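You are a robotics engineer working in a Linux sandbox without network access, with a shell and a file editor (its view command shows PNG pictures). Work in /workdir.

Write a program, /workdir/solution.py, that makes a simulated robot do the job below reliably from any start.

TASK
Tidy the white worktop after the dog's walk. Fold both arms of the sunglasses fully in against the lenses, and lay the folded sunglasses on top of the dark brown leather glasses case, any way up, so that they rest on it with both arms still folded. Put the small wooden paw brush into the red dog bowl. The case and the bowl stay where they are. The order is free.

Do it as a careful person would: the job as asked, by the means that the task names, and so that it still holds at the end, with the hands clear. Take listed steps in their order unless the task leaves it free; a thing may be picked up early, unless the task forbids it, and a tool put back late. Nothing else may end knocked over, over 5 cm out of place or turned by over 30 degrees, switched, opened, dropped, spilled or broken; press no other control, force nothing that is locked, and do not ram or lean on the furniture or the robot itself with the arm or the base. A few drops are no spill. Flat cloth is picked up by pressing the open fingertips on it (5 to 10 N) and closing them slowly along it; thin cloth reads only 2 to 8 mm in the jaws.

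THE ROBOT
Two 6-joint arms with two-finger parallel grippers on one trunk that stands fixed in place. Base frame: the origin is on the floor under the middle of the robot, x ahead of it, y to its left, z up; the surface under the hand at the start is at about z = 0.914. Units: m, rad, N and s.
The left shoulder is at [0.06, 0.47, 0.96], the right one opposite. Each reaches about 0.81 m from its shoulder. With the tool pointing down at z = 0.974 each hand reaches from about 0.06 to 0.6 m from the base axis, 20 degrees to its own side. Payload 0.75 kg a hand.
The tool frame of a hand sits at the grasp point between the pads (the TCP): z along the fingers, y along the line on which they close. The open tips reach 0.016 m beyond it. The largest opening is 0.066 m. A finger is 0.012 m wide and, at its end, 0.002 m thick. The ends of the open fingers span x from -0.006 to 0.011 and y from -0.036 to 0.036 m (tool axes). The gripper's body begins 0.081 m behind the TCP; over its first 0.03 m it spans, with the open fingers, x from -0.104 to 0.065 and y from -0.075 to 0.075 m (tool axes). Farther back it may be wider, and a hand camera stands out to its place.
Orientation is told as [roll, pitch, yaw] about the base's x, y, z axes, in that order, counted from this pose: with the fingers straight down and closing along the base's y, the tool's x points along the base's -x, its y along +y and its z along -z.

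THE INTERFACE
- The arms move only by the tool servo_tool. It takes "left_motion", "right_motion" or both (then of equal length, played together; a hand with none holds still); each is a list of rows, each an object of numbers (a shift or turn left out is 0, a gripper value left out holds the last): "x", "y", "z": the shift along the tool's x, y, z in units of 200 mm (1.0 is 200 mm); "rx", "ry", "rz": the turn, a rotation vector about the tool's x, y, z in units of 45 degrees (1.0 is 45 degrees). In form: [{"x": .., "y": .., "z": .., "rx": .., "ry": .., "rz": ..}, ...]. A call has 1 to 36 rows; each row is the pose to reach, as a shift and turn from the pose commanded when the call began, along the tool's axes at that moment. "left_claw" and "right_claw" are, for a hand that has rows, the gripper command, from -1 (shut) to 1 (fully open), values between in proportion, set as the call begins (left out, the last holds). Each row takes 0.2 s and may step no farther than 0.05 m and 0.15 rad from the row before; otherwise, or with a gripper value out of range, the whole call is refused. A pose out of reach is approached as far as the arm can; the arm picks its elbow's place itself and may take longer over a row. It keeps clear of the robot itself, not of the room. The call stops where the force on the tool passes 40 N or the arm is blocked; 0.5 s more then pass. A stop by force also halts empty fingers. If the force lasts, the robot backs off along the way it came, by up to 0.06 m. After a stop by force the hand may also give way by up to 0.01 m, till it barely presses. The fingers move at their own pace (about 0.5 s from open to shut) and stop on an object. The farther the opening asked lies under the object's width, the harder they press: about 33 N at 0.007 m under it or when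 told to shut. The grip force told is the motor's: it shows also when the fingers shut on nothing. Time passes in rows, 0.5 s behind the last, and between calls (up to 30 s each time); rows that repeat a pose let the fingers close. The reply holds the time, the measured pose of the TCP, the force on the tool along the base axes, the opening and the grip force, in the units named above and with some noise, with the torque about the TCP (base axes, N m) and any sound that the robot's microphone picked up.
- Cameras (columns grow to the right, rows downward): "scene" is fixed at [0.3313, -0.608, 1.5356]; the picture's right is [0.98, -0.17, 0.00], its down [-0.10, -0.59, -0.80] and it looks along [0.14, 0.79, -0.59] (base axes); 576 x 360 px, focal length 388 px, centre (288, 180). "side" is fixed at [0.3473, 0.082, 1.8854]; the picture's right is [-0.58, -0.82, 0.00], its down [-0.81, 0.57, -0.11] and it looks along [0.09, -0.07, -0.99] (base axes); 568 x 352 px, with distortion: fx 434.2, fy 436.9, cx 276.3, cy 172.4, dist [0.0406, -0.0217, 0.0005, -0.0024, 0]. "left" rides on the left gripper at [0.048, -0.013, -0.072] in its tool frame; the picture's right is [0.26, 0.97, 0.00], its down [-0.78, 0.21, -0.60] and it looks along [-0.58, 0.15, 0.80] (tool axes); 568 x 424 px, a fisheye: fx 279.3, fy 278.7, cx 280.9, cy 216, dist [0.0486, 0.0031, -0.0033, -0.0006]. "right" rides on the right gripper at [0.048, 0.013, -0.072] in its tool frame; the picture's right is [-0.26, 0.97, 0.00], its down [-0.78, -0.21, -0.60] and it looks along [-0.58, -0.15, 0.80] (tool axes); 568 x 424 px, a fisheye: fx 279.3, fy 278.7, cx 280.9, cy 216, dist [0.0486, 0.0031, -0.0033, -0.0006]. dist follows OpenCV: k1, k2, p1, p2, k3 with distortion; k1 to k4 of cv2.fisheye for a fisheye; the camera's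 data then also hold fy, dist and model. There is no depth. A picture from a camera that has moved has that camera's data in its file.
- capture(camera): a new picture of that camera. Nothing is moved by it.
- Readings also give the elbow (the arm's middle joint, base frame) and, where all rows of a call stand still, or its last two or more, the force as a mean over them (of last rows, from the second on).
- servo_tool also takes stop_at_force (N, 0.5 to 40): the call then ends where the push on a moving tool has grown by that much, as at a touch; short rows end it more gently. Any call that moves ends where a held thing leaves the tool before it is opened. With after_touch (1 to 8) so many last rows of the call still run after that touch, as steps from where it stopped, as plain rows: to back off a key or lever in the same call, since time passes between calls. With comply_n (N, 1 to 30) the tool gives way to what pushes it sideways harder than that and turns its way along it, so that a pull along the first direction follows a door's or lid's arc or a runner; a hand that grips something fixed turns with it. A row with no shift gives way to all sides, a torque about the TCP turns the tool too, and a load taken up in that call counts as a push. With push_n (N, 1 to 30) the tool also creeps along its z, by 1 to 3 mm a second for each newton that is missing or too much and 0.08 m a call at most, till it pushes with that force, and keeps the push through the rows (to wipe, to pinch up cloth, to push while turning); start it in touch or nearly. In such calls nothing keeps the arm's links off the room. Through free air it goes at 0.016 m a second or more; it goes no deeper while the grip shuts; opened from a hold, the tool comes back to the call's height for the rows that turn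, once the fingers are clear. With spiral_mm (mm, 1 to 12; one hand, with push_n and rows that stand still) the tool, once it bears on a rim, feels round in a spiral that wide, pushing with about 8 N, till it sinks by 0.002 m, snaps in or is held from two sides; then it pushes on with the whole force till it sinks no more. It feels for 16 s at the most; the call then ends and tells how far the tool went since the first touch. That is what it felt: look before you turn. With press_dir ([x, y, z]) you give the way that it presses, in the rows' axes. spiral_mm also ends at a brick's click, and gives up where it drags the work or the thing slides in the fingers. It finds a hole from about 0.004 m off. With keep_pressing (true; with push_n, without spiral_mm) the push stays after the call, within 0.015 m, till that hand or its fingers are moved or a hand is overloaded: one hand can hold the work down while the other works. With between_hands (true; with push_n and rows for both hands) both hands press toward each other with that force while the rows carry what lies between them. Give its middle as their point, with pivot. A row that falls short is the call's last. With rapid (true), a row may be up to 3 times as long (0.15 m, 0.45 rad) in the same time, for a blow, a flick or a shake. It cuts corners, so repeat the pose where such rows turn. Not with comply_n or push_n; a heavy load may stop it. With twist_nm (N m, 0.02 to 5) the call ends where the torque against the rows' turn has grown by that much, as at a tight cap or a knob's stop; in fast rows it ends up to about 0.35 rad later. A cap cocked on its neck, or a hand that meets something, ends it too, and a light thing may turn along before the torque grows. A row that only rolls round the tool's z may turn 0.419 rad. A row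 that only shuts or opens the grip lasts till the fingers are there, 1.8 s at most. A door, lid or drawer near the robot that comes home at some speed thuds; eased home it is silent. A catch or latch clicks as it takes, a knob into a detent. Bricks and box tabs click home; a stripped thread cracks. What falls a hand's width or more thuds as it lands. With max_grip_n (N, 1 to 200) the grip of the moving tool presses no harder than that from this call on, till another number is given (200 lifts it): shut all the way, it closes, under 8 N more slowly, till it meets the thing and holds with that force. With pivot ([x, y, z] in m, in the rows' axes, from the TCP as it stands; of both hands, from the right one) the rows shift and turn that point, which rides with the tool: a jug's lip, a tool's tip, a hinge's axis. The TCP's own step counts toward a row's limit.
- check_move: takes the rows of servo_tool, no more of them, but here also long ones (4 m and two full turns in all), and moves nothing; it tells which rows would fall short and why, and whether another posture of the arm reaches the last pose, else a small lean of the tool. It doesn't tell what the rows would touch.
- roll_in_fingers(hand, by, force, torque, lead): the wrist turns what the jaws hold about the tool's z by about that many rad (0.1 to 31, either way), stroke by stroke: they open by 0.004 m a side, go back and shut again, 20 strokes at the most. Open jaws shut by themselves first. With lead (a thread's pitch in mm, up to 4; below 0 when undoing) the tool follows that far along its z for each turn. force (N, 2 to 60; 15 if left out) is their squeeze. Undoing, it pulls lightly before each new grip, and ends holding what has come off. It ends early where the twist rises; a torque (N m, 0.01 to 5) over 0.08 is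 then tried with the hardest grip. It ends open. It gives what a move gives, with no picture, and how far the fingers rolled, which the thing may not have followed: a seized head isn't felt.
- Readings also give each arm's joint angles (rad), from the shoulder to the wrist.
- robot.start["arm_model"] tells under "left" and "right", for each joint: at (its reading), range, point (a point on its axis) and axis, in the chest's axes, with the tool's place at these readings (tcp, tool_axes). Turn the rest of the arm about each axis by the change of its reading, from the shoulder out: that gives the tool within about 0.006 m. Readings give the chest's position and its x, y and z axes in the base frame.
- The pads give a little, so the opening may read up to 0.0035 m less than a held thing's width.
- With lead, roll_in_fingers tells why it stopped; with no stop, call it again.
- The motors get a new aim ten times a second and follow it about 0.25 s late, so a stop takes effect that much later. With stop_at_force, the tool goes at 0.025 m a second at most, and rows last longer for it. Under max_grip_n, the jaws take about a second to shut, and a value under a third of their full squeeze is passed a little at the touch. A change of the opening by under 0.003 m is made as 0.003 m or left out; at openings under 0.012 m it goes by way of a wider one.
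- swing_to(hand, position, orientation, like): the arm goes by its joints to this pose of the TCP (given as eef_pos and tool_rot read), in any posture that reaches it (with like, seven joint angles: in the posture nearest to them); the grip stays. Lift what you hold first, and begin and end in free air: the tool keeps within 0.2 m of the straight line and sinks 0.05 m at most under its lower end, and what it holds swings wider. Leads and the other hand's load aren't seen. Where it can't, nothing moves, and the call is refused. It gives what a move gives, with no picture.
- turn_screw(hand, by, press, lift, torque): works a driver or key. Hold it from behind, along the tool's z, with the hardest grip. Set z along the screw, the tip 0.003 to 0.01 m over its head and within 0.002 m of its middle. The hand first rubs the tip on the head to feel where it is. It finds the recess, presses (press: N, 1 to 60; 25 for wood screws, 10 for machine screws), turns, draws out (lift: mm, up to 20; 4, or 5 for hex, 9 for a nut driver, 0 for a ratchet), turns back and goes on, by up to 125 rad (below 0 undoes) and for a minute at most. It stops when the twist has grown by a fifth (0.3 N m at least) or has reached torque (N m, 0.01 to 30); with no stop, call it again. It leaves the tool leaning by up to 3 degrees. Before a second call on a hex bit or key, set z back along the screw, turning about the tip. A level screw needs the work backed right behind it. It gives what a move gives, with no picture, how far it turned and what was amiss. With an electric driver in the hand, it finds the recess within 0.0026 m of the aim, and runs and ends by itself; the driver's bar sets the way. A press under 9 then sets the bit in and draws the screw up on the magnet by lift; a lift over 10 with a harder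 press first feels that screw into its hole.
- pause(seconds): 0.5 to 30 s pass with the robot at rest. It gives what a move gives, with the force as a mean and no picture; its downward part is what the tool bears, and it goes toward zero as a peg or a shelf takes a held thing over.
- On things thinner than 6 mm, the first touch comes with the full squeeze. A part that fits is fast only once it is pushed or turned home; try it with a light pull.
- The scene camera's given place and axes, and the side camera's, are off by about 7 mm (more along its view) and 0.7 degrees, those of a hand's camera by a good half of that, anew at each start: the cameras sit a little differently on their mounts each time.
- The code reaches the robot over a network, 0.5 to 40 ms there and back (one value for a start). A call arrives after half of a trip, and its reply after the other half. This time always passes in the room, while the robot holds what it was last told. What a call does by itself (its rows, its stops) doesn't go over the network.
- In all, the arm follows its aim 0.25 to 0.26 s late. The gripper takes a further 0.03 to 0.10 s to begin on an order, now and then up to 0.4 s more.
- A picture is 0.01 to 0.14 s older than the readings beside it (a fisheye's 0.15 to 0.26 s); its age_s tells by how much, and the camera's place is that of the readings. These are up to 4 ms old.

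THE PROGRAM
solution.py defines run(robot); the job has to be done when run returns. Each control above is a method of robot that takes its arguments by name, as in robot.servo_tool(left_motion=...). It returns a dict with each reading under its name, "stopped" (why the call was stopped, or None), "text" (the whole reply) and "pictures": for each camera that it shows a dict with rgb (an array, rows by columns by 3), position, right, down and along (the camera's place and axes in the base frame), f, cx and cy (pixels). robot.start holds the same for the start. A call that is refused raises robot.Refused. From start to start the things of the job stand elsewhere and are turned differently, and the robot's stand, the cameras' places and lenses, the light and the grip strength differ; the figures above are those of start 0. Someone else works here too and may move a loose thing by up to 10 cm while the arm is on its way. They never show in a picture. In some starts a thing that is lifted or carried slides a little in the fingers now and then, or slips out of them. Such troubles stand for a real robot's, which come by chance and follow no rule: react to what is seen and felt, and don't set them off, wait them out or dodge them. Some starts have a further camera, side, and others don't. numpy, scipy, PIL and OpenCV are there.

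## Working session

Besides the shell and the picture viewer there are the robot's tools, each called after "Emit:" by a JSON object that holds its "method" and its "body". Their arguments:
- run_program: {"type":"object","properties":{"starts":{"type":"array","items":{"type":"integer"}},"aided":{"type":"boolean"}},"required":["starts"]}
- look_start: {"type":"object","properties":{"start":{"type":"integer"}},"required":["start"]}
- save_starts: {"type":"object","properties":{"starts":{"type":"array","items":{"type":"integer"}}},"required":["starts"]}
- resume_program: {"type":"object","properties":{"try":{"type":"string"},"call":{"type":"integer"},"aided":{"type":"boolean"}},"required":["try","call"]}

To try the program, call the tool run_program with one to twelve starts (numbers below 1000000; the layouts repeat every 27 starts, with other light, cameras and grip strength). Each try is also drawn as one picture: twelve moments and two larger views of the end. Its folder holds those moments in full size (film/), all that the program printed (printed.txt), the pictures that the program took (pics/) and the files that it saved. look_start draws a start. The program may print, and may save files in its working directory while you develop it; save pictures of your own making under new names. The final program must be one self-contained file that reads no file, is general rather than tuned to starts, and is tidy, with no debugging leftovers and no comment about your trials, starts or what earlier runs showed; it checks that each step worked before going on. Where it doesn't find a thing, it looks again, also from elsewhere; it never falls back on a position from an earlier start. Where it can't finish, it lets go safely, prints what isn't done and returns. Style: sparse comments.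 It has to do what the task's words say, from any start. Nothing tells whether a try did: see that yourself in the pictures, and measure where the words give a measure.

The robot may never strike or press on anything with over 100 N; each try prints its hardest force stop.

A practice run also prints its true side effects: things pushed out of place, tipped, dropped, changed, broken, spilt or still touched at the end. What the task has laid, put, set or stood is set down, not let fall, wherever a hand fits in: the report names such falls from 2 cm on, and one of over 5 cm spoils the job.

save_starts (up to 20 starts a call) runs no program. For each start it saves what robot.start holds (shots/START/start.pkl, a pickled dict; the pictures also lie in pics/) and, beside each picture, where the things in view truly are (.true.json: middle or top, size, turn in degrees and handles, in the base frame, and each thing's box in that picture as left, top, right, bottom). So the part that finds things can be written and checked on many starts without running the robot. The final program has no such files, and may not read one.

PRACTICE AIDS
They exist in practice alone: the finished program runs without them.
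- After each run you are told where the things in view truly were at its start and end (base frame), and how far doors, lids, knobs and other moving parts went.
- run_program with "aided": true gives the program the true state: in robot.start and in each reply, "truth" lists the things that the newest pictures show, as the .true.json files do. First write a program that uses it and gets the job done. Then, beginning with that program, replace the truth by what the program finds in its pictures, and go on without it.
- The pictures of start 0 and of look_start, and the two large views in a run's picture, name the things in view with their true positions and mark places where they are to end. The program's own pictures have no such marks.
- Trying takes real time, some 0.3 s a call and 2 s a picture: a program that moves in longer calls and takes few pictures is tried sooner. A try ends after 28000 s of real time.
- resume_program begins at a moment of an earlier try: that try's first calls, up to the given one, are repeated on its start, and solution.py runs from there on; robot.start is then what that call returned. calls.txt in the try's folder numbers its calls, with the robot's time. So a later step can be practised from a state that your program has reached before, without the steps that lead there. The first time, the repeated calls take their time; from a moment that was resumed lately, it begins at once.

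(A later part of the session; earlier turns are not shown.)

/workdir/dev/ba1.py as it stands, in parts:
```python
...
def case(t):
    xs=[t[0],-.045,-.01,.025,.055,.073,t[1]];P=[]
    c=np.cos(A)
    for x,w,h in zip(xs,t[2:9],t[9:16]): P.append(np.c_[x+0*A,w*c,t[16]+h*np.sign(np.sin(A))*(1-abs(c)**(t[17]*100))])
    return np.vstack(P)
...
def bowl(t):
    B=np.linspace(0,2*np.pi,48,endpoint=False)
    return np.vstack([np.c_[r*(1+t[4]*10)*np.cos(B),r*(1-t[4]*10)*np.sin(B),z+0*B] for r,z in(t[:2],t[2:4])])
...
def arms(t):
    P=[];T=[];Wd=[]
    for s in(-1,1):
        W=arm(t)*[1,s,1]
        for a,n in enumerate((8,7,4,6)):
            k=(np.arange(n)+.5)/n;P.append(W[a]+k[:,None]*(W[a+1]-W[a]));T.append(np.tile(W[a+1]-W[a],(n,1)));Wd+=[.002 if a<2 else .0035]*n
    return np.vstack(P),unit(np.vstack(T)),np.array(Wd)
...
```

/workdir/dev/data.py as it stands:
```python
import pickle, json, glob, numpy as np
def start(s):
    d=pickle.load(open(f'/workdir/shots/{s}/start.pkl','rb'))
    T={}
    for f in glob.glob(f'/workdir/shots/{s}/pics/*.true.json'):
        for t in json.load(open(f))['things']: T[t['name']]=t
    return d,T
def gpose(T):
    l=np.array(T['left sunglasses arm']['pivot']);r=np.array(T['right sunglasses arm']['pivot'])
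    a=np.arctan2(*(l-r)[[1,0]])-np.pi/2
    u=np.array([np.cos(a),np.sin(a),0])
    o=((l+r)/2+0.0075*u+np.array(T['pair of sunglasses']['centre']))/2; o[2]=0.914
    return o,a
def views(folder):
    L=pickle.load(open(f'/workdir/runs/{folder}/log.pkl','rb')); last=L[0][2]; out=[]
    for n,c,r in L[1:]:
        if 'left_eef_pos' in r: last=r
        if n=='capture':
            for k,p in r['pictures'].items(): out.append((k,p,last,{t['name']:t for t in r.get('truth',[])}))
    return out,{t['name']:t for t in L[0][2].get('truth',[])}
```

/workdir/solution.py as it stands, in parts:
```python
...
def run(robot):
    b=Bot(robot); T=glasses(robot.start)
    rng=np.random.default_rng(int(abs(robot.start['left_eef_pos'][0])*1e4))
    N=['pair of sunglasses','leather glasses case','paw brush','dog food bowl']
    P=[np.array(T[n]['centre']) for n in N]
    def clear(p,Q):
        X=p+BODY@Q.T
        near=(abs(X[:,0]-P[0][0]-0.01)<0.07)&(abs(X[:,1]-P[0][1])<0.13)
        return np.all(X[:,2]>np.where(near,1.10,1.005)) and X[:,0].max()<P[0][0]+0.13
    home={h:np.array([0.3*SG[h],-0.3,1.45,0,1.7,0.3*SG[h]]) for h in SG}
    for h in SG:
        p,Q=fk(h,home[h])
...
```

```bash
cd /workdir; mkdir -p src
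cat > src/1_base.py <<'E'
"""Fold the sunglasses, lay them on their case and put the paw brush into the dog bowl."""
import itertools

import cv2
import numpy as np
from scipy.spatial.transform import Rotation

TABLE = 0.914
UP = np.array([0.0, 0.0, 1.0])
DOWN_TOOL = np.diag([-1.0, 1.0, -1.0])
OPENING = 0.066
TIP = np.array([0.003, 0.0, 0.0165])

# A finger in tool axes, y counted from its pad: the edges that the hand camera sees, and its root.
FINGER_EDGE = np.array([[18.3, 22.5, -34.4], [7.9, 0.3, 17.0], [-1.9, 0.0, 16.3], [-26.6, 6.7, -52.4]]) / 1000
FINGER_BLADE = np.vstack([FINGER_EDGE, [[0.019, 0.0045, -0.038], [-0.03, 0.007, -0.058]]])
FINGER_ROOT = np.array([[x, y, z] for x in (-20, 19) for y, z in
                        ((4.5, -36), (27, -37), (32, -46), (29, -57), (26, -75), (4, -75))]) / 1000

CELL = 0.004
GRID = np.stack(np.meshgrid(np.arange(0.1, 0.9, CELL), np.arange(-0.56, 0.62, CELL), indexing="ij"), -1)


class Setback(Exception):
    """A step did not work and has to be taken up afresh."""


def unit(v):
    return v / (np.linalg.norm(v, axis=-1, keepdims=True) + 1e-12)


def turn(vector):
    return Rotation.from_rotvec(vector).as_matrix()


def turn_of(matrix):
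    return Rotation.from_matrix(matrix).as_rotvec()


def about(axis, angle):
    angle = np.asarray(angle, float)
    i, j = (axis + 1) % 3, (axis + 2) % 3
    m = np.zeros(angle.shape + (3, 3))
    m[..., axis, axis] = 1
    m[..., i, i] = m[..., j, j] = np.cos(angle)
    m[..., j, i] = np.sin(angle)
    m[..., i, j] = -np.sin(angle)
    return m


def apply(matrix, vector):
    return (matrix @ np.asarray(vector)[..., None])[..., 0]


def along_segments(corners, shares):
    """Points at the given shares of each segment of a polyline, and the directions there."""
    points = [a + np.outer(t, b - a) for a, b, t in zip(corners, corners[1:], shares)]
    ways = [np.tile(unit(b - a), (len(t), 1)) for a, b, t in zip(corners, corners[1:], shares)]
    return np.vstack(points), np.vstack(ways)


def evenly(n):
    return (np.arange(n) + 0.5) / n


def silhouette(cloud, eye, n=48):
    """Points and directions round the outline of a convex body as seen from the eye."""
    sight = unit(cloud.mean(0) - eye)
    across = unit(np.cross([0.3, 1.0, 0.1], sight))
    rel = cloud - eye
    flat = np.c_[rel @ across, rel @ np.cross(sight, across)] / np.maximum(rel @ sight, 1e-3)[:, None]
    first = cv2.convexHull(flat.astype(np.float32), returnPoints=False)[:, 0]
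    second = np.roll(first, -1)
    length = np.linalg.norm(flat[second] - flat[first], axis=1)
    run = np.r_[0, np.cumsum(length)]
    at = evenly(n) * run[-1]
    k = np.searchsorted(run, at) - 1
    step = cloud[second[k]] - cloud[first[k]]
    return cloud[first[k]] + step * ((at - run[k]) / length[k])[:, None], unit(step)


def box_distance(points, low, high):
    gap = np.maximum(np.asarray(low) - points, points - np.asarray(high))
    return np.linalg.norm(np.maximum(gap, 0), axis=-1) + np.minimum(gap.max(-1), 0)
E
cat > src/2_picture.py <<'E'


def sample(image, pixels):
    pixels = np.asarray(pixels, np.float32)
    flat = pixels.reshape(len(pixels), -1, 2)
    out = cv2.remap(image, flat[..., 0], flat[..., 1], cv2.INTER_LINEAR)
    return out.reshape(pixels.shape[:-1])


class Picture:
    """A picture, its camera and the colour cues that tell the things from the worktop."""

    def __init__(self, data):
        self.rgb = np.asarray(data["rgb"])
        self.p = np.array(data["position"], float)
        u, _, v = np.linalg.svd(np.array([data["right"], data["down"], data["along"]], float).T)
        self.R = u @ v
        self.focal = np.array([data["f"], data.get("fy", data["f"])])
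        self.centre = np.array([data["cx"], data["cy"]])
        self.fisheye = data.get("model") == "fisheye"
        self.dist = np.r_[np.array(data.get("dist", []), float), np.zeros(5)][:5]
        rows, columns = np.indices(self.rgb.shape[:2])
        self.free = np.zeros(rows.shape, np.float32)
        self.free[3:-3, 3:-3] = 1
        if self.fisheye:
            self.free[np.hypot(columns - self.centre[0], rows - self.centre[1]) > 1.125 * self.focal[0]] = 0
        self.cues = self.colour_cues()

    def colour_cues(self):
        rgb = cv2.GaussianBlur(self.rgb.astype(np.float32), (0, 0), 0.7)
        area = GRID[50:150:2, 30:250:2]
        pixels = self.project(np.dstack([area, np.full(area.shape[:2], TABLE)]))
        colours = np.dstack([sample(c, pixels) for c in cv2.split(rgb)])[sample(self.free, pixels) > 0.99]
        if len(colours) < 100:
            colours = rgb[::4, ::4].reshape(-1, 3)
        grey = colours.min(1)
        low, high = np.percentile(grey, [80, 96])
        white = np.maximum(np.median(colours[(grey >= low) & (grey <= high)], 0), 10)
        r, g, b = cv2.split(rgb / white)
        light = (r + g + b) / 3
        return {
            "light": light,
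            "colour": (np.maximum(np.maximum(r, g), b) - np.minimum(np.minimum(r, g), b)) / (light + 0.3),
            "dark": 1 - np.sqrt(np.minimum(np.maximum(r, light), 0.9) / 0.9),
            "tan": np.clip(2.2 * np.minimum(g - b, 2 * (r - g) + 0.1) / (light + 0.3), 0, 1),
            "red": np.clip(2 * (r - 1.4 * np.maximum(g, b)) / (r + 0.3), 0, 1),
            "wire": 1 - np.sqrt(np.minimum((g + b) / 2, 1.2)),
            "gold": np.sqrt(np.minimum((r + g) / 2, 1.0)),
        }

    def project(self, points):
        x, y, z = np.moveaxis((np.asarray(points) - self.p) @ self.R, -1, 0)
        if self.fisheye:
            radius = np.hypot(x, y) + 1e-12
            angle = np.minimum(np.arctan2(radius, z), 1.5)
            scale = angle * np.polyval(np.r_[self.dist[3::-1], 1], angle ** 2) / radius
            return np.stack([x * scale, y * scale], -1) * self.focal + self.centre
        z = np.maximum(z, np.hypot(x, y) / 1.3 + 1e-9)
        x, y = x / z, y / z
        k1, k2, p1, p2, k3 = self.dist
        r2 = x * x + y * y
        scale = np.polyval([k3, k2, k1, 1], r2)
        return np.stack([x * scale + 2 * p1 * x * y + p2 * (r2 + 2 * x * x),
                         y * scale + 2 * p2 * x * y + p1 * (r2 + 2 * y * y)], -1) * self.focal + self.centre

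    def hide(self, cloud):
        outline = self.project(silhouette(cloud, self.p, 96)[0]).round().astype(np.int32)
        cv2.fillPoly(self.free, [outline], 0)
        cv2.polylines(self.free, [outline], True, 0, 9)

    def shows(self, pixels):
        return sample(self.free, pixels) > 0.99

    def from_above(self, cue, height):
        pixels = self.project(np.dstack([GRID, np.full(GRID.shape[:2], TABLE + height)]))
        return sample(self.cues[cue], pixels), self.shows(pixels)

    def normals(self, points, ways):
        pixels = self.project(points)
        way = unit(self.project(points + 1e-4 * ways) - pixels)
        return pixels, way[:, ::-1] * [1, -1]

    def seek(self, cue, pixels, normals, reach, widths=None):
        """Offset and strength of the best edge (with widths: thin line) along each normal."""
        steps = np.arange(-reach - 7, reach + 7.1, 0.5)
        line = pixels[:, None] + steps[None, :, None] * normals[:, None]
        aside = (normals[:, ::-1] * [-1, 1])[:, None]
        cut = sum(sample(self.cues[cue], line + k * aside) for k in (-1, 0, 1)) / 3
        i = np.arange(14, len(steps) - 14)
        rows = np.arange(len(pixels))[:, None]
        if widths is None:
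            answer = (cut[:, i - 2] + cut[:, i - 3] - cut[:, i + 2] - cut[:, i + 3]) / 2
        else:
            k = np.clip(np.round(widths + 3), 3, 14).astype(int)[:, None]
            middle = (cut[rows, i - k // 3] + cut[:, i] + cut[rows, i + k // 3]) / 3
            one, other = cut[rows, i - k], cut[rows, i + k]
            answer = middle - (one + other) / 2 - 0.3 * abs(one - other)
        best = np.argmax(answer * (1 - 0.3 * (steps[i] / reach) ** 2), 1).clip(1, len(i) - 2)
        before, peak, after = (answer[rows[:, 0], best + k] for k in (-1, 0, 1))
        offset = steps[i][best] + 0.25 * np.clip((before - after) / np.minimum(before + after - 2 * peak, -1e-6), -2, 2)
        return offset, peak * (self.shows(pixels) & self.shows(pixels + offset[:, None] * normals))

    def slopes(self, points, normals, motions):
        """How far each point moves along its normal in the picture for each of the motions."""
        moved = self.project(points + 1e-5 * motions) - self.project(points)
        return (moved * normals).sum(-1).T / 1e-5


def rigid_motions(arms):
    return np.array([np.broadcast_to(e, arms.shape) for e in np.eye(3)] + [np.cross(e, arms) for e in np.eye(3)])
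E
cat > src/3_things.py <<'E'


class Pose:
    """Where a thing lies, how far its hinges are turned, and how well a picture bears that out."""

    def __init__(self, p, R, folds=()):
        self.p, self.R, self.folds = np.array(p, float), np.array(R, float), np.array(folds, float)
        self.seen = self.support = self.contrast = self.wires = 0.0
        self.information = np.zeros((6, 6))

    def outer(self, points):
        return np.asarray(points) @ self.R.T + self.p

    def inner(self, points):
        return (points - self.p) @ self.R

    @property
    def yaw(self):
        return np.arctan2(self.R[1, 0], self.R[0, 0])

    @property
    def good(self):
        return self.seen > 0.4 and self.support > 0.9 - 0.25 * self.seen and self.contrast > 0.55

    @property
    def score(self):
        return (self.support + self.contrast + self.wires) * min(1.0, 0.4 + self.seen)


class Thing:
    """A convex thing of one colour that is found by its outline."""

    name = cue = cloud = low = high = None
    level = 0.3
    rests = ((np.eye(3), 0.0),)
    yaws = np.radians(np.arange(0, 180, 15))

    def __init__(self):
        self.pose = None

    def distance(self, points):
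        return box_distance(self.pose.inner(points), self.low, self.high)

    def footprint(self, x, y):
        return np.maximum(abs(x) - self.high[0], abs(y) - self.high[1])

    def outline(self, eye):
        return silhouette(self.cloud, eye)

    def matches(self, picture, pose, reach):
        """Slopes, offsets and validity of the outline's matches in the picture."""
        points, ways = self.outline(pose.inner(picture.p))
        points = pose.outer(points)
        pixels, normals = picture.normals(points, ways @ pose.R.T)
        offset, strength = picture.seek(self.cue, pixels, normals, reach)
        shown = picture.shows(pixels)
        scale = picture.focal[0] / np.linalg.norm(points - picture.p, axis=1)
        pose.seen = shown.mean()
        if shown.any():
            pose.support = ((strength > 0.08) & (abs(offset) < 1.2 + 0.0006 * scale))[shown].mean()
            aside = normals * np.maximum(0.007 * scale, 3)[:, None]
            inside, outside = (sample(picture.cues[self.cue], pixels + k * aside) > self.level for k in (-0.7, 1.3))
            pose.contrast = inside[shown].mean() - (outside & picture.shows(pixels + 1.3 * aside))[shown].mean()
        slopes = picture.slopes(points, normals, rigid_motions(points - pose.p))
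        return np.pad(slopes, ((0, 0), (0, len(pose.folds)))), offset, strength > 0.1

    def fit(self, picture, guess, slack=0.015, tilt=0.05, matches=None):
        matches = matches or self.matches
        pose = Pose(guess.p, guess.R, guess.folds)
        prior = np.r_[0.03, 0.03, 0.003 + 0.15 * tilt, tilt, tilt, 0.3, np.full(len(pose.folds), 0.1)] ** -2.0
        first = np.clip(slack * picture.focal[0] / np.linalg.norm(pose.p - picture.p), 3, 30)
        for reach in np.r_[np.geomspace(first, 3, 6), 3, 3].round():
            slopes, offset, valid = matches(picture, pose, reach)
            if valid.sum() < 6:
                pose.support = 0.0
                return pose
            weighted = slopes * (valid / (1 + (2.5 * offset / reach) ** 2) ** 2)[:, None]
            normal = weighted.T @ slopes
            gone = np.r_[pose.p - guess.p, turn_of(pose.R @ guess.R.T), pose.folds - guess.folds]
            stiff = prior * (reach / 3) ** 2
            step = np.linalg.solve(normal + np.diag(stiff), weighted.T @ offset - stiff * gone)
            pose.p, pose.R, pose.folds = pose.p + step[:3], turn(step[3:6]) @ pose.R, pose.folds + step[6:]
        hinges = np.linalg.inv(normal[6:, 6:] + np.diag(prior[6:]))
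        pose.information = normal[:6, :6] - normal[:6, 6:] @ hinges @ normal[6:, :6]
        return pose

    def guesses(self, middle, yaw):
        for rest, height in self.rests:
            R = about(2, yaw) @ rest
            aside = R @ (np.add(self.low, self.high) / 2)
            yield Pose(np.r_[middle - aside[:2], TABLE + height], R)

    def search(self, picture):
        """Fits at the places where the view from above looks most like the thing, the best first."""
        cue, shown = picture.from_above(self.cue, self.cloud[:, 2].mean())
        layers = np.dstack([shown & (cue > self.level), shown]).astype(np.float32)
        n = int((np.hypot(*self.high[:2]) + 0.02) / CELL)
        x, y = np.mgrid[-n:n + 1, -n:n + 1] * CELL
        scores = []
        for yaw in self.yaws:
            gap = self.footprint(x * np.cos(yaw) + y * np.sin(yaw), y * np.cos(yaw) - x * np.sin(yaw))
            inside, ring = (cv2.filter2D(layers, -1, np.float32(m / m.sum()), borderType=cv2.BORDER_CONSTANT)
                            for m in (gap < -0.002, (gap > 0.005) & (gap < 0.02)))
            scores.append(inside[..., 0] / (0.8 * inside[..., 1] + 0.2) - ring[..., 0] / (ring[..., 1] + 0.01))
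        best, which = np.max(scores, 0), np.argmax(scores, 0)
        found = []
        for _ in range(3):
            cell = np.unravel_index(best.argmax(), best.shape)
            if best[cell] < 0.35:
                break
            found += [self.fit(picture, guess) for guess in self.guesses(GRID[cell], self.yaws[which[cell]])]
            best[np.linalg.norm(GRID - GRID[cell], axis=-1) < 0.04] = 0
        return sorted((pose for pose in found if pose.good), key=lambda pose: -pose.score)


ROUND = np.linspace(0, 2 * np.pi, 24, endpoint=False)


class Case(Thing):
    name, cue, level = "glasses case", "dark", 0.27
    low, high = (-0.08, -0.038, 0.0), (0.08, 0.038, 0.034)
    rests = ((np.eye(3), 0.0), (about(2, np.pi), 0.0))
    cloud = np.array([[x, width * np.cos(a), 18.2 + height * np.sign(np.sin(a)) * (1 - abs(np.cos(a)) ** 4.2)]
                      for x, width, height in ((-78.8, 36.5, 13.8), (-45, 37.8, 16.1), (-10, 38, 15.5), (25, 37.2, 13.4),
                                               (55, 35, 9.7), (73, 30.6, 5.3), (81.7, 21.9, 0.5))
                      for a in ROUND]) / 1000


class Brush(Thing):
    name, cue = "paw brush", "tan"
    low, high = (-0.0475, -0.018, 0.0), (0.0475, 0.018, 0.035)
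    rests = ((np.eye(3), 0.0), (about(0, np.pi), 0.035), (about(0, np.pi / 2), 0.018), (about(0, -np.pi / 2), 0.018))
    cloud = np.array([[34.4 * np.sign(np.cos(a)) + radius * np.cos(a), 5.3 * np.sign(np.sin(a)) + radius * np.sin(a), z]
                      for z, radius in ((15.4, 8), (16.8, 11.2), (20, 12.6), (32.5, 12.6), (34.6, 11.7), (35.5, 9.6))
                      for a in ROUND + np.pi / 24]) / 1000


class Bowl(Thing):
    name, cue = "dog bowl", "red"
    low, high = (-0.095, -0.095, 0.0), (0.095, 0.095, 0.056)
    floor = 0.01
    yaws = (0.0,)
    cloud = np.array([[radius * np.cos(a), radius * np.sin(a), z] for radius, z in ((91.5, 9.8), (75.1, 55.7))
                      for a in np.r_[ROUND, ROUND + np.pi / 24]]) / 1000

    def footprint(self, x, y):
        return np.hypot(x, y) - 0.088

    def distance(self, points):
        rel = points - self.pose.p
        radius, z = np.hypot(rel[..., 0], rel[..., 1]), rel[..., 2]
        depth = np.clip(self.high[2] - z, 0, None)
        wall = 0.93 * (abs(radius - 0.073) - 0.003 - 0.37 * depth)
        above = z - self.high[2]
        return np.minimum(np.where(above > 0, np.hypot(np.maximum(wall, 0), above), wall),
                          np.maximum(z - self.floor, radius - 0.08))


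class Glasses(Thing):
    """Axes: x from the brow to the cheek, y along the front, z the way that the open arms point."""

    name, cue, level = "sunglasses", "dark", 0.27
    low, high = (-0.029, -0.075, 0.0), (0.037, 0.075, 0.025)
    sides = (1, -1)
    lens, radius = np.array([0.0004, 0.0395, 0.0062]), 0.0282
    hinge, hinge_axis = np.array([-0.0075, 0.073, 0.010]), unit(np.array([1.0, 0.0, -0.02]))
    arm = np.array([[-7.7, 72.8, 12], [-4.2, 72.6, 60], [-1.7, 72.1, 100], [9, 68.5, 120], [35, 63.3, 143]]) / 1000
    arm_shares = [evenly(n) for n in (8, 7, 4, 6)]
    arm_widths = np.repeat([0.002, 0.0035], [15, 10])
    rim = radius * np.c_[np.cos(ROUND), -np.sin(ROUND), -0.042 * np.cos(ROUND)]
    cloud = np.vstack([rim + lens, rim + lens * [1, -1, 1]])
    rim_ways = np.tile(unit(np.roll(rim, -1, 0) - np.roll(rim, 1, 0)), (2, 1))

    def footprint(self, x, y):
        return np.hypot(x, abs(y) - self.lens[1]) - self.radius

    def outline(self, eye):
        return self.cloud, self.rim_ways * np.sign(eye[2])

    def guesses(self, middle, yaw):
        return [Pose(np.r_[middle, TABLE], about(2, yaw + half), (0, 0)) for half in (0, np.pi)]

    def arm_points(self, side, fold):
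        hinge = self.hinge * [1, side, 1]
        corners = (self.arm * [1, side, 1] - hinge) @ turn(side * fold * self.hinge_axis).T + hinge
        return along_segments(corners, self.arm_shares)

    def distance(self, points, sides=sides):
        local = self.pose.inner(points)
        gaps = [box_distance(local, self.low, (0.029, 0.075, 0.01))]
        for side, fold in zip(self.sides, self.pose.folds):
            if side in sides:
                rel = (local * [1, side, 1] - self.hinge) @ about(0, fold)
                gaps += [box_distance(rel, (-0.002, -0.002, 0), (0.008, 0.002, 0.095)),
                         box_distance(rel, (0.004, -0.012, 0.09), (0.045, 0.002, 0.136))]
        return np.min(gaps, 0)

    def seek_wire(self, picture, pose, points, ways, widths, reach):
        """A wire shows dark before the worktop and light before a lens or the case."""
        points = pose.outer(points)
        pixels, normals = picture.normals(points, ways @ pose.R.T)
        widths = widths * picture.focal[0] / np.linalg.norm(points - picture.p, axis=1)
        aside = normals * (widths / 2 + 2)[:, None]
        shaded = np.minimum(*(sample(picture.cues["dark"], pixels + k * aside) for k in (-1, 1))) > 0.33
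        light, dark = (picture.seek(cue, pixels, normals, reach, widths) for cue in ("gold", "wire"))
        offset, strength = np.where(shaded, light, dark)
        return points, normals, offset, strength, picture.shows(pixels)

    def arm_evidence(self, picture, pose, side, folds, reach=3):
        """For each fold angle, the share of the arm that shows there, and the share that could."""
        points, ways = (np.vstack(part) for part in zip(*(self.arm_points(side, fold) for fold in folds)))
        widths = np.tile(self.arm_widths, len(folds))
        offset, strength, shown = (a.reshape(len(folds), -1) for a in
                                   self.seek_wire(picture, pose, points, ways, widths, reach)[2:])
        hit = (strength > 0.035) & (abs(offset) < reach - 0.6)
        steady = hit[:, 1:] & hit[:, :-1] & (abs(np.diff(offset)) < 0.8)
        return (steady * (1 - 0.05 * abs(offset[:, 1:]))).mean(1), shown.mean(1)

    def matches_with_arms(self, picture, pose, reach):
        parts = [self.matches(picture, pose, reach)]
        for k, side in enumerate(self.sides):
            points, normals, offset, strength, _ = self.seek_wire(
                picture, pose, *self.arm_points(side, pose.folds[k]), self.arm_widths, reach)
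            motions = np.concatenate([rigid_motions(points - pose.p), np.zeros((2,) + points.shape)])
            motions[6 + k] = np.cross(side * pose.R @ self.hinge_axis, points - pose.outer(self.hinge * [1, side, 1]))
            parts.append((picture.slopes(points, normals, motions), offset, strength > 0.04))
        return [np.concatenate(part) for part in zip(*parts)]

    def fit(self, picture, guess, slack=0.015, tilt=0.05, matches=None):
        pose = super().fit(picture, guess, slack, tilt)
        pose.arms_seen = np.zeros(2)
        if not pose.good:
            return pose
        folds = np.radians(np.arange(-2, 91, 1.0))
        for k, side in enumerate(self.sides):
            evidence = self.arm_evidence(picture, pose, side, folds, 4)[0]
            evidence *= 1 + 0.3 * (abs(folds - guess.folds[k]) < 0.1)
            pose.folds[k] = folds[evidence.argmax()] if evidence.max() > 0.2 else guess.folds[k]
        pose = super().fit(picture, pose, 0.003, tilt, self.matches_with_arms)
        pose.arms_seen = np.array([self.arm_evidence(picture, pose, side, [fold], 2)[0][0]
                                   for side, fold in zip(self.sides, pose.folds)])
        pose.folds = np.where(pose.arms_seen > 0.2, pose.folds, guess.folds)
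        pose.wires = pose.arms_seen.mean()
        return pose
E
cat > dev/build.sh <<'E'
cd /workdir; cat src/*.py > dev/main.py
E
sh dev/build.sh; cat > dev/t_search.py <<'E'
import sys,time;sys.path.insert(0,'dev')
from main import *
from data import *
N={Glasses:'pair of sunglasses',Case:'leather glasses case',Brush:'paw brush',Bowl:'dog food bowl'}
t0=time.time();cnt={}
for s in range(int(sys.argv[1]),int(sys.argv[2])):
    d,T=start(s)
    for c in('scene','side'):
        pic=Picture(d['pictures'][c])
        for K in N:
            F=K().search(pic);t=T[N[K]];key=(c,K.__name__);cnt.setdefault(key,[0,0,0])
            if not F: cnt[key][1]+=1;continue
            f=F[0];e=np.linalg.norm(f.p[:2]-t['centre'][:2]);dy=(np.degrees(f.yaw)-t['yaw']-(90 if K is Glasses else 0)+180)%360-180
            if e>0.05 or (K is Glasses and abs(dy)>10): cnt[key][2]+=1;print(s,c,K.__name__,f.p.round(2),round(dy),np.round([f.seen,f.support,f.contrast,f.wires],2),np.degrees(f.folds).round())
            else: cnt[key][0]+=1
print(cnt,time.time()-t0)
E
python3 dev/t_search.py 0 40
```

```text
24 side Glasses [0.42 0.02 0.9 ] -180 [1.   1.   1.   0.67] [-1. -1.]
25 side Glasses [ 0.41 -0.03  0.9 ] 179 [1.   1.   1.   0.43] [-4. -0.]
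{('scene', 'Glasses'): [39, 1, 0], ('scene', 'Case'): [34, 6, 0], ('scene', 'Brush'): [40, 0, 0], ('scene', 'Bowl'): [37, 3, 0], ('side', 'Glasses'): [38, 0, 2], ('side', 'Case'): [26, 14, 0], ('side', 'Brush'): [40, 0, 0], ('side', 'Bowl'): [37, 3, 0]} 61.99695324897766
```

```bash
cd /workdir && ls -la . src dev runs && cat dev/build.sh && cat src/1_base.py src/2_picture.py
```

```text
.:
total 40
drwxr-xr-x  8 agent agent 4096 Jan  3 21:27 .
drwxr-xr-x 22 root  root  4096 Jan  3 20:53 ..
drwxr-xr-x  3 agent agent 4096 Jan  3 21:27 dev
drwxr-xr-x  2 agent agent 4096 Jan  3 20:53 pics
drwxr-xr-x 14 agent agent 4096 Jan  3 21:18 runs
drwxr-xr-x 42 agent agent 4096 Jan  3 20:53 shots
-rw-r--r--  1 agent agent 2503 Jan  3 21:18 solution.py
drwxr-xr-x  2 agent agent 4096 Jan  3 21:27 src
drwxr-xr-x  3 agent agent 4096 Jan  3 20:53 start0

dev:
total 10972
drwxr-xr-x 3 agent agent    4096 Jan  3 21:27 .
drwxr-xr-x 8 agent agent    4096 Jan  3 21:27 ..
drwxr-xr-x 2 agent agent    4096 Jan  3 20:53 __pycache__
-rw-r--r-- 1 agent agent   32428 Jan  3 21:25 a.png
-rw-r--r-- 1 agent agent 2664355 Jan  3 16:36 b.png
-rw-r--r-- 1 agent agent    7669 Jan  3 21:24 ba1.py
-rw-r--r-- 1 agent agent      40 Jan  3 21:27 build.sh
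-rw-r--r-- 1 agent agent    1742 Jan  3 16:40 cam.py
-rw-r--r-- 1 agent agent     919 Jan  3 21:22 data.py
-rw-r--r-- 1 agent agent    1295 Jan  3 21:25 err.py
-rw-r--r-- 1 agent agent    1410 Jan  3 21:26 err2.py
-rw-r--r-- 1 agent agent    1491 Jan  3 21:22 fing0.py
-rw-r--r-- 1 agent agent    2171 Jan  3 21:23 fing1.py
-rw-r--r-- 1 agent agent    1510 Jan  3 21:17 lag.py
-rw-r--r-- 1 agent agent    3632 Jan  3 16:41 lib0.py
-rw-r--r-- 1 agent agent   20959 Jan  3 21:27 main.py
-rw-r--r-- 1 agent agent     620 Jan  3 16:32 mont.py
-rw-r--r-- 1 agent agent     965 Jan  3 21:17 plot.py
-rw-r--r-- 1 agent agent  205431 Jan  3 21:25 poses.pkl
-rw-r--r-- 1 agent agent 2748039 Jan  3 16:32 scene0.png
-rw-r--r-- 1 agent agent 2728685 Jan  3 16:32 scene1.png
-rw-r--r-- 1 agent agent 2742002 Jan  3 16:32 scene2.png
-rw-r--r-- 1 agent agent     640 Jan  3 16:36 summ.py
-rw-r--r-- 1 agent agent     876 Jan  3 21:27 t_search.py
-rw-r--r-- 1 agent agent    2069 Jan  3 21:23 vis.py

runs:
total 56
drwxr-xr-x 14 agent agent 4096 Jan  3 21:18 .
drwxr-xr-x  8 agent agent 4096 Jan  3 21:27 ..
drwxr-xr-x  2 agent agent 4096 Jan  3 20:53 003_start0
drwxr-xr-x  2 agent agent 4096 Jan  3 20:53 004_start0
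drwxr-xr-x  4 agent agent 4096 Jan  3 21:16 005_start0
drwxr-xr-x  4 agent agent 4096 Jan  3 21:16 005_start10
drwxr-xr-x  4 agent agent 4096 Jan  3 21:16 005_start4
drwxr-xr-x  4 agent agent 4096 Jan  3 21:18 006_start0
drwxr-xr-x  4 agent agent 4096 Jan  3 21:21 007_start0
drwxr-xr-x  4 agent agent 4096 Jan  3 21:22 007_start10
drwxr-xr-x  4 agent agent 4096 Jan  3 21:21 007_start19
drwxr-xr-x  4 agent agent 4096 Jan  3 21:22 007_start24
drwxr-xr-x  4 agent agent 4096 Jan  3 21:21 007_start5
drwxr-xr-x  4 agent agent 4096 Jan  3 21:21 007_start8

src:
total 36
drwxr-xr-x 2 agent agent  4096 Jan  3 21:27 .
drwxr-xr-x 8 agent agent  4096 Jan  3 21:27 ..
-rw-r--r-- 1 agent agent  2976 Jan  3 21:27 1_base.py
-rw-r--r-- 1 agent agent  5568 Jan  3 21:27 2_picture.py
-rw-r--r-- 1 agent agent 12415 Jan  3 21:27 3_things.py
cd /workdir; cat src/*.py > dev/main.py
"""Fold the sunglasses, lay them on their case and put the paw brush into the dog bowl."""
import itertools

import cv2
import numpy as np
from scipy.spatial.transform import Rotation

TABLE = 0.914
UP = np.array([0.0, 0.0, 1.0])
DOWN_TOOL = np.diag([-1.0, 1.0, -1.0])
OPENING = 0.066
TIP = np.array([0.003, 0.0, 0.0165])

# A finger in tool axes, y counted from its pad: the edges that the hand camera sees, and its root.
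FINGER_EDGE = np.array([[18.3, 22.5, -34.4], [7.9, 0.3, 17.0], [-1.9, 0.0, 16.3], [-26.6, 6.7, -52.4]]) / 1000
FINGER_BLADE = np.vstack([FINGER_EDGE, [[0.019, 0.0045, -0.038], [-0.03, 0.007, -0.058]]])
FINGER_ROOT = np.array([[x, y, z] for x in (-20, 19) for y, z in
                        ((4.5, -36), (27, -37), (32, -46), (29, -57), (26, -75), (4, -75))]) / 1000

CELL = 0.004
GRID = np.stack(np.meshgrid(np.arange(0.1, 0.9, CELL), np.arange(-0.56, 0.62, CELL), indexing="ij"), -1)


class Setback(Exception):
    """A step did not work and has to be taken up afresh."""


def unit(v):
    return v / (np.linalg.norm(v, axis=-1, keepdims=True) + 1e-12)


def turn(vector):
    return Rotation.from_rotvec(vector).as_matrix()


def turn_of(matrix):
    return Rotation.from_matrix(matrix).as_rotvec()


def about(axis, angle):
    angle = np.asarray(angle, float)
    i, j = (axis + 1) % 3, (axis + 2) % 3
    m = np.zeros(angle.shape + (3, 3))
    m[..., axis, axis] = 1
    m[..., i, i] = m[..., j, j] = np.cos(angle)
    m[..., j, i] = np.sin(angle)
    m[..., i, j] = -np.sin(angle)
    return m


def apply(matrix, vector):
    return (matrix @ np.asarray(vector)[..., None])[..., 0]


def along_segments(corners, shares):
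    """Points at the given shares of each segment of a polyline, and the directions there."""
    points = [a + np.outer(t, b - a) for a, b, t in zip(corners, corners[1:], shares)]
    ways = [np.tile(unit(b - a), (len(t), 1)) for a, b, t in zip(corners, corners[1:], shares)]
    return np.vstack(points), np.vstack(ways)


def evenly(n):
    return (np.arange(n) + 0.5) / n


def silhouette(cloud, eye, n=48):
    """Points and directions round the outline of a convex body as seen from the eye."""
    sight = unit(cloud.mean(0) - eye)
    across = unit(np.cross([0.3, 1.0, 0.1], sight))
    rel = cloud - eye
    flat = np.c_[rel @ across, rel @ np.cross(sight, across)] / np.maximum(rel @ sight, 1e-3)[:, None]
    first = cv2.convexHull(flat.astype(np.float32), returnPoints=False)[:, 0]
    second = np.roll(first, -1)
    length = np.linalg.norm(flat[second] - flat[first], axis=1)
    run = np.r_[0, np.cumsum(length)]
    at = evenly(n) * run[-1]
    k = np.searchsorted(run, at) - 1
    step = cloud[second[k]] - cloud[first[k]]
    return cloud[first[k]] + step * ((at - run[k]) / length[k])[:, None], unit(step)


def box_distance(points, low, high):
    gap = np.maximum(np.asarray(low) - points, points - np.asarray(high))
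    return np.linalg.norm(np.maximum(gap, 0), axis=-1) + np.minimum(gap.max(-1), 0)


def sample(image, pixels):
    pixels = np.asarray(pixels, np.float32)
    flat = pixels.reshape(len(pixels), -1, 2)
    out = cv2.remap(image, flat[..., 0], flat[..., 1], cv2.INTER_LINEAR)
    return out.reshape(pixels.shape[:-1])


class Picture:
    """A picture, its camera and the colour cues that tell the things from the worktop."""

    def __init__(self, data):
        self.rgb = np.asarray(data["rgb"])
        self.p = np.array(data["position"], float)
        u, _, v = np.linalg.svd(np.array([data["right"], data["down"], data["along"]], float).T)
        self.R = u @ v
        self.focal = np.array([data["f"], data.get("fy", data["f"])])
        self.centre = np.array([data["cx"], data["cy"]])
        self.fisheye = data.get("model") == "fisheye"
        self.dist = np.r_[np.array(data.get("dist", []), float), np.zeros(5)][:5]
        rows, columns = np.indices(self.rgb.shape[:2])
        self.free = np.zeros(rows.shape, np.float32)
        self.free[3:-3, 3:-3] = 1
        if self.fisheye:
            self.free[np.hypot(columns - self.centre[0], rows - self.centre[1]) > 1.125 * self.focal[0]] = 0
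        self.cues = self.colour_cues()

    def colour_cues(self):
        rgb = cv2.GaussianBlur(self.rgb.astype(np.float32), (0, 0), 0.7)
        area = GRID[50:150:2, 30:250:2]
        pixels = self.project(np.dstack([area, np.full(area.shape[:2], TABLE)]))
        colours = np.dstack([sample(c, pixels) for c in cv2.split(rgb)])[sample(self.free, pixels) > 0.99]
        if len(colours) < 100:
            colours = rgb[::4, ::4].reshape(-1, 3)
        grey = colours.min(1)
        low, high = np.percentile(grey, [80, 96])
        white = np.maximum(np.median(colours[(grey >= low) & (grey <= high)], 0), 10)
        r, g, b = cv2.split(rgb / white)
        light = (r + g + b) / 3
        return {
            "light": light,
            "colour": (np.maximum(np.maximum(r, g), b) - np.minimum(np.minimum(r, g), b)) / (light + 0.3),
            "dark": 1 - np.sqrt(np.minimum(np.maximum(r, light), 0.9) / 0.9),
            "tan": np.clip(2.2 * np.minimum(g - b, 2 * (r - g) + 0.1) / (light + 0.3), 0, 1),
            "red": np.clip(2 * (r - 1.4 * np.maximum(g, b)) / (r + 0.3), 0, 1),
            "wire": 1 - np.sqrt(np.minimum((g + b) / 2, 1.2)),
            "gold": np.sqrt(np.minimum((r + g) / 2, 1.0)),
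        }

    def project(self, points):
        x, y, z = np.moveaxis((np.asarray(points) - self.p) @ self.R, -1, 0)
        if self.fisheye:
            radius = np.hypot(x, y) + 1e-12
            angle = np.minimum(np.arctan2(radius, z), 1.5)
            scale = angle * np.polyval(np.r_[self.dist[3::-1], 1], angle ** 2) / radius
            return np.stack([x * scale, y * scale], -1) * self.focal + self.centre
        z = np.maximum(z, np.hypot(x, y) / 1.3 + 1e-9)
        x, y = x / z, y / z
        k1, k2, p1, p2, k3 = self.dist
        r2 = x * x + y * y
        scale = np.polyval([k3, k2, k1, 1], r2)
        return np.stack([x * scale + 2 * p1 * x * y + p2 * (r2 + 2 * x * x),
                         y * scale + 2 * p2 * x * y + p1 * (r2 + 2 * y * y)], -1) * self.focal + self.centre

    def hide(self, cloud):
        outline = self.project(silhouette(cloud, self.p, 96)[0]).round().astype(np.int32)
        cv2.fillPoly(self.free, [outline], 0)
        cv2.polylines(self.free, [outline], True, 0, 9)

    def shows(self, pixels):
        return sample(self.free, pixels) > 0.99

    def from_above(self, cue, height):
        pixels = self.project(np.dstack([GRID, np.full(GRID.shape[:2], TABLE + height)]))
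        return sample(self.cues[cue], pixels), self.shows(pixels)

    def normals(self, points, ways):
        pixels = self.project(points)
        way = unit(self.project(points + 1e-4 * ways) - pixels)
        return pixels, way[:, ::-1] * [1, -1]

    def seek(self, cue, pixels, normals, reach, widths=None):
        """Offset and strength of the best edge (with widths: thin line) along each normal."""
        steps = np.arange(-reach - 7, reach + 7.1, 0.5)
        line = pixels[:, None] + steps[None, :, None] * normals[:, None]
        aside = (normals[:, ::-1] * [-1, 1])[:, None]
        cut = sum(sample(self.cues[cue], line + k * aside) for k in (-1, 0, 1)) / 3
        i = np.arange(14, len(steps) - 14)
        rows = np.arange(len(pixels))[:, None]
        if widths is None:
            answer = (cut[:, i - 2] + cut[:, i - 3] - cut[:, i + 2] - cut[:, i + 3]) / 2
        else:
            k = np.clip(np.round(widths + 3), 3, 14).astype(int)[:, None]
            middle = (cut[rows, i - k // 3] + cut[:, i] + cut[rows, i + k // 3]) / 3
            one, other = cut[rows, i - k], cut[rows, i + k]
            answer = middle - (one + other) / 2 - 0.3 * abs(one - other)
        best = np.argmax(answer * (1 - 0.3 * (steps[i] / reach) ** 2), 1).clip(1, len(i) - 2)
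        before, peak, after = (answer[rows[:, 0], best + k] for k in (-1, 0, 1))
        offset = steps[i][best] + 0.25 * np.clip((before - after) / np.minimum(before + after - 2 * peak, -1e-6), -2, 2)
        return offset, peak * (self.shows(pixels) & self.shows(pixels + offset[:, None] * normals))

    def slopes(self, points, normals, motions):
        """How far each point moves along its normal in the picture for each of the motions."""
        moved = self.project(points + 1e-5 * motions) - self.project(points)
        return (moved * normals).sum(-1).T / 1e-5


def rigid_motions(arms):
    return np.array([np.broadcast_to(e, arms.shape) for e in np.eye(3)] + [np.cross(e, arms) for e in np.eye(3)])
```

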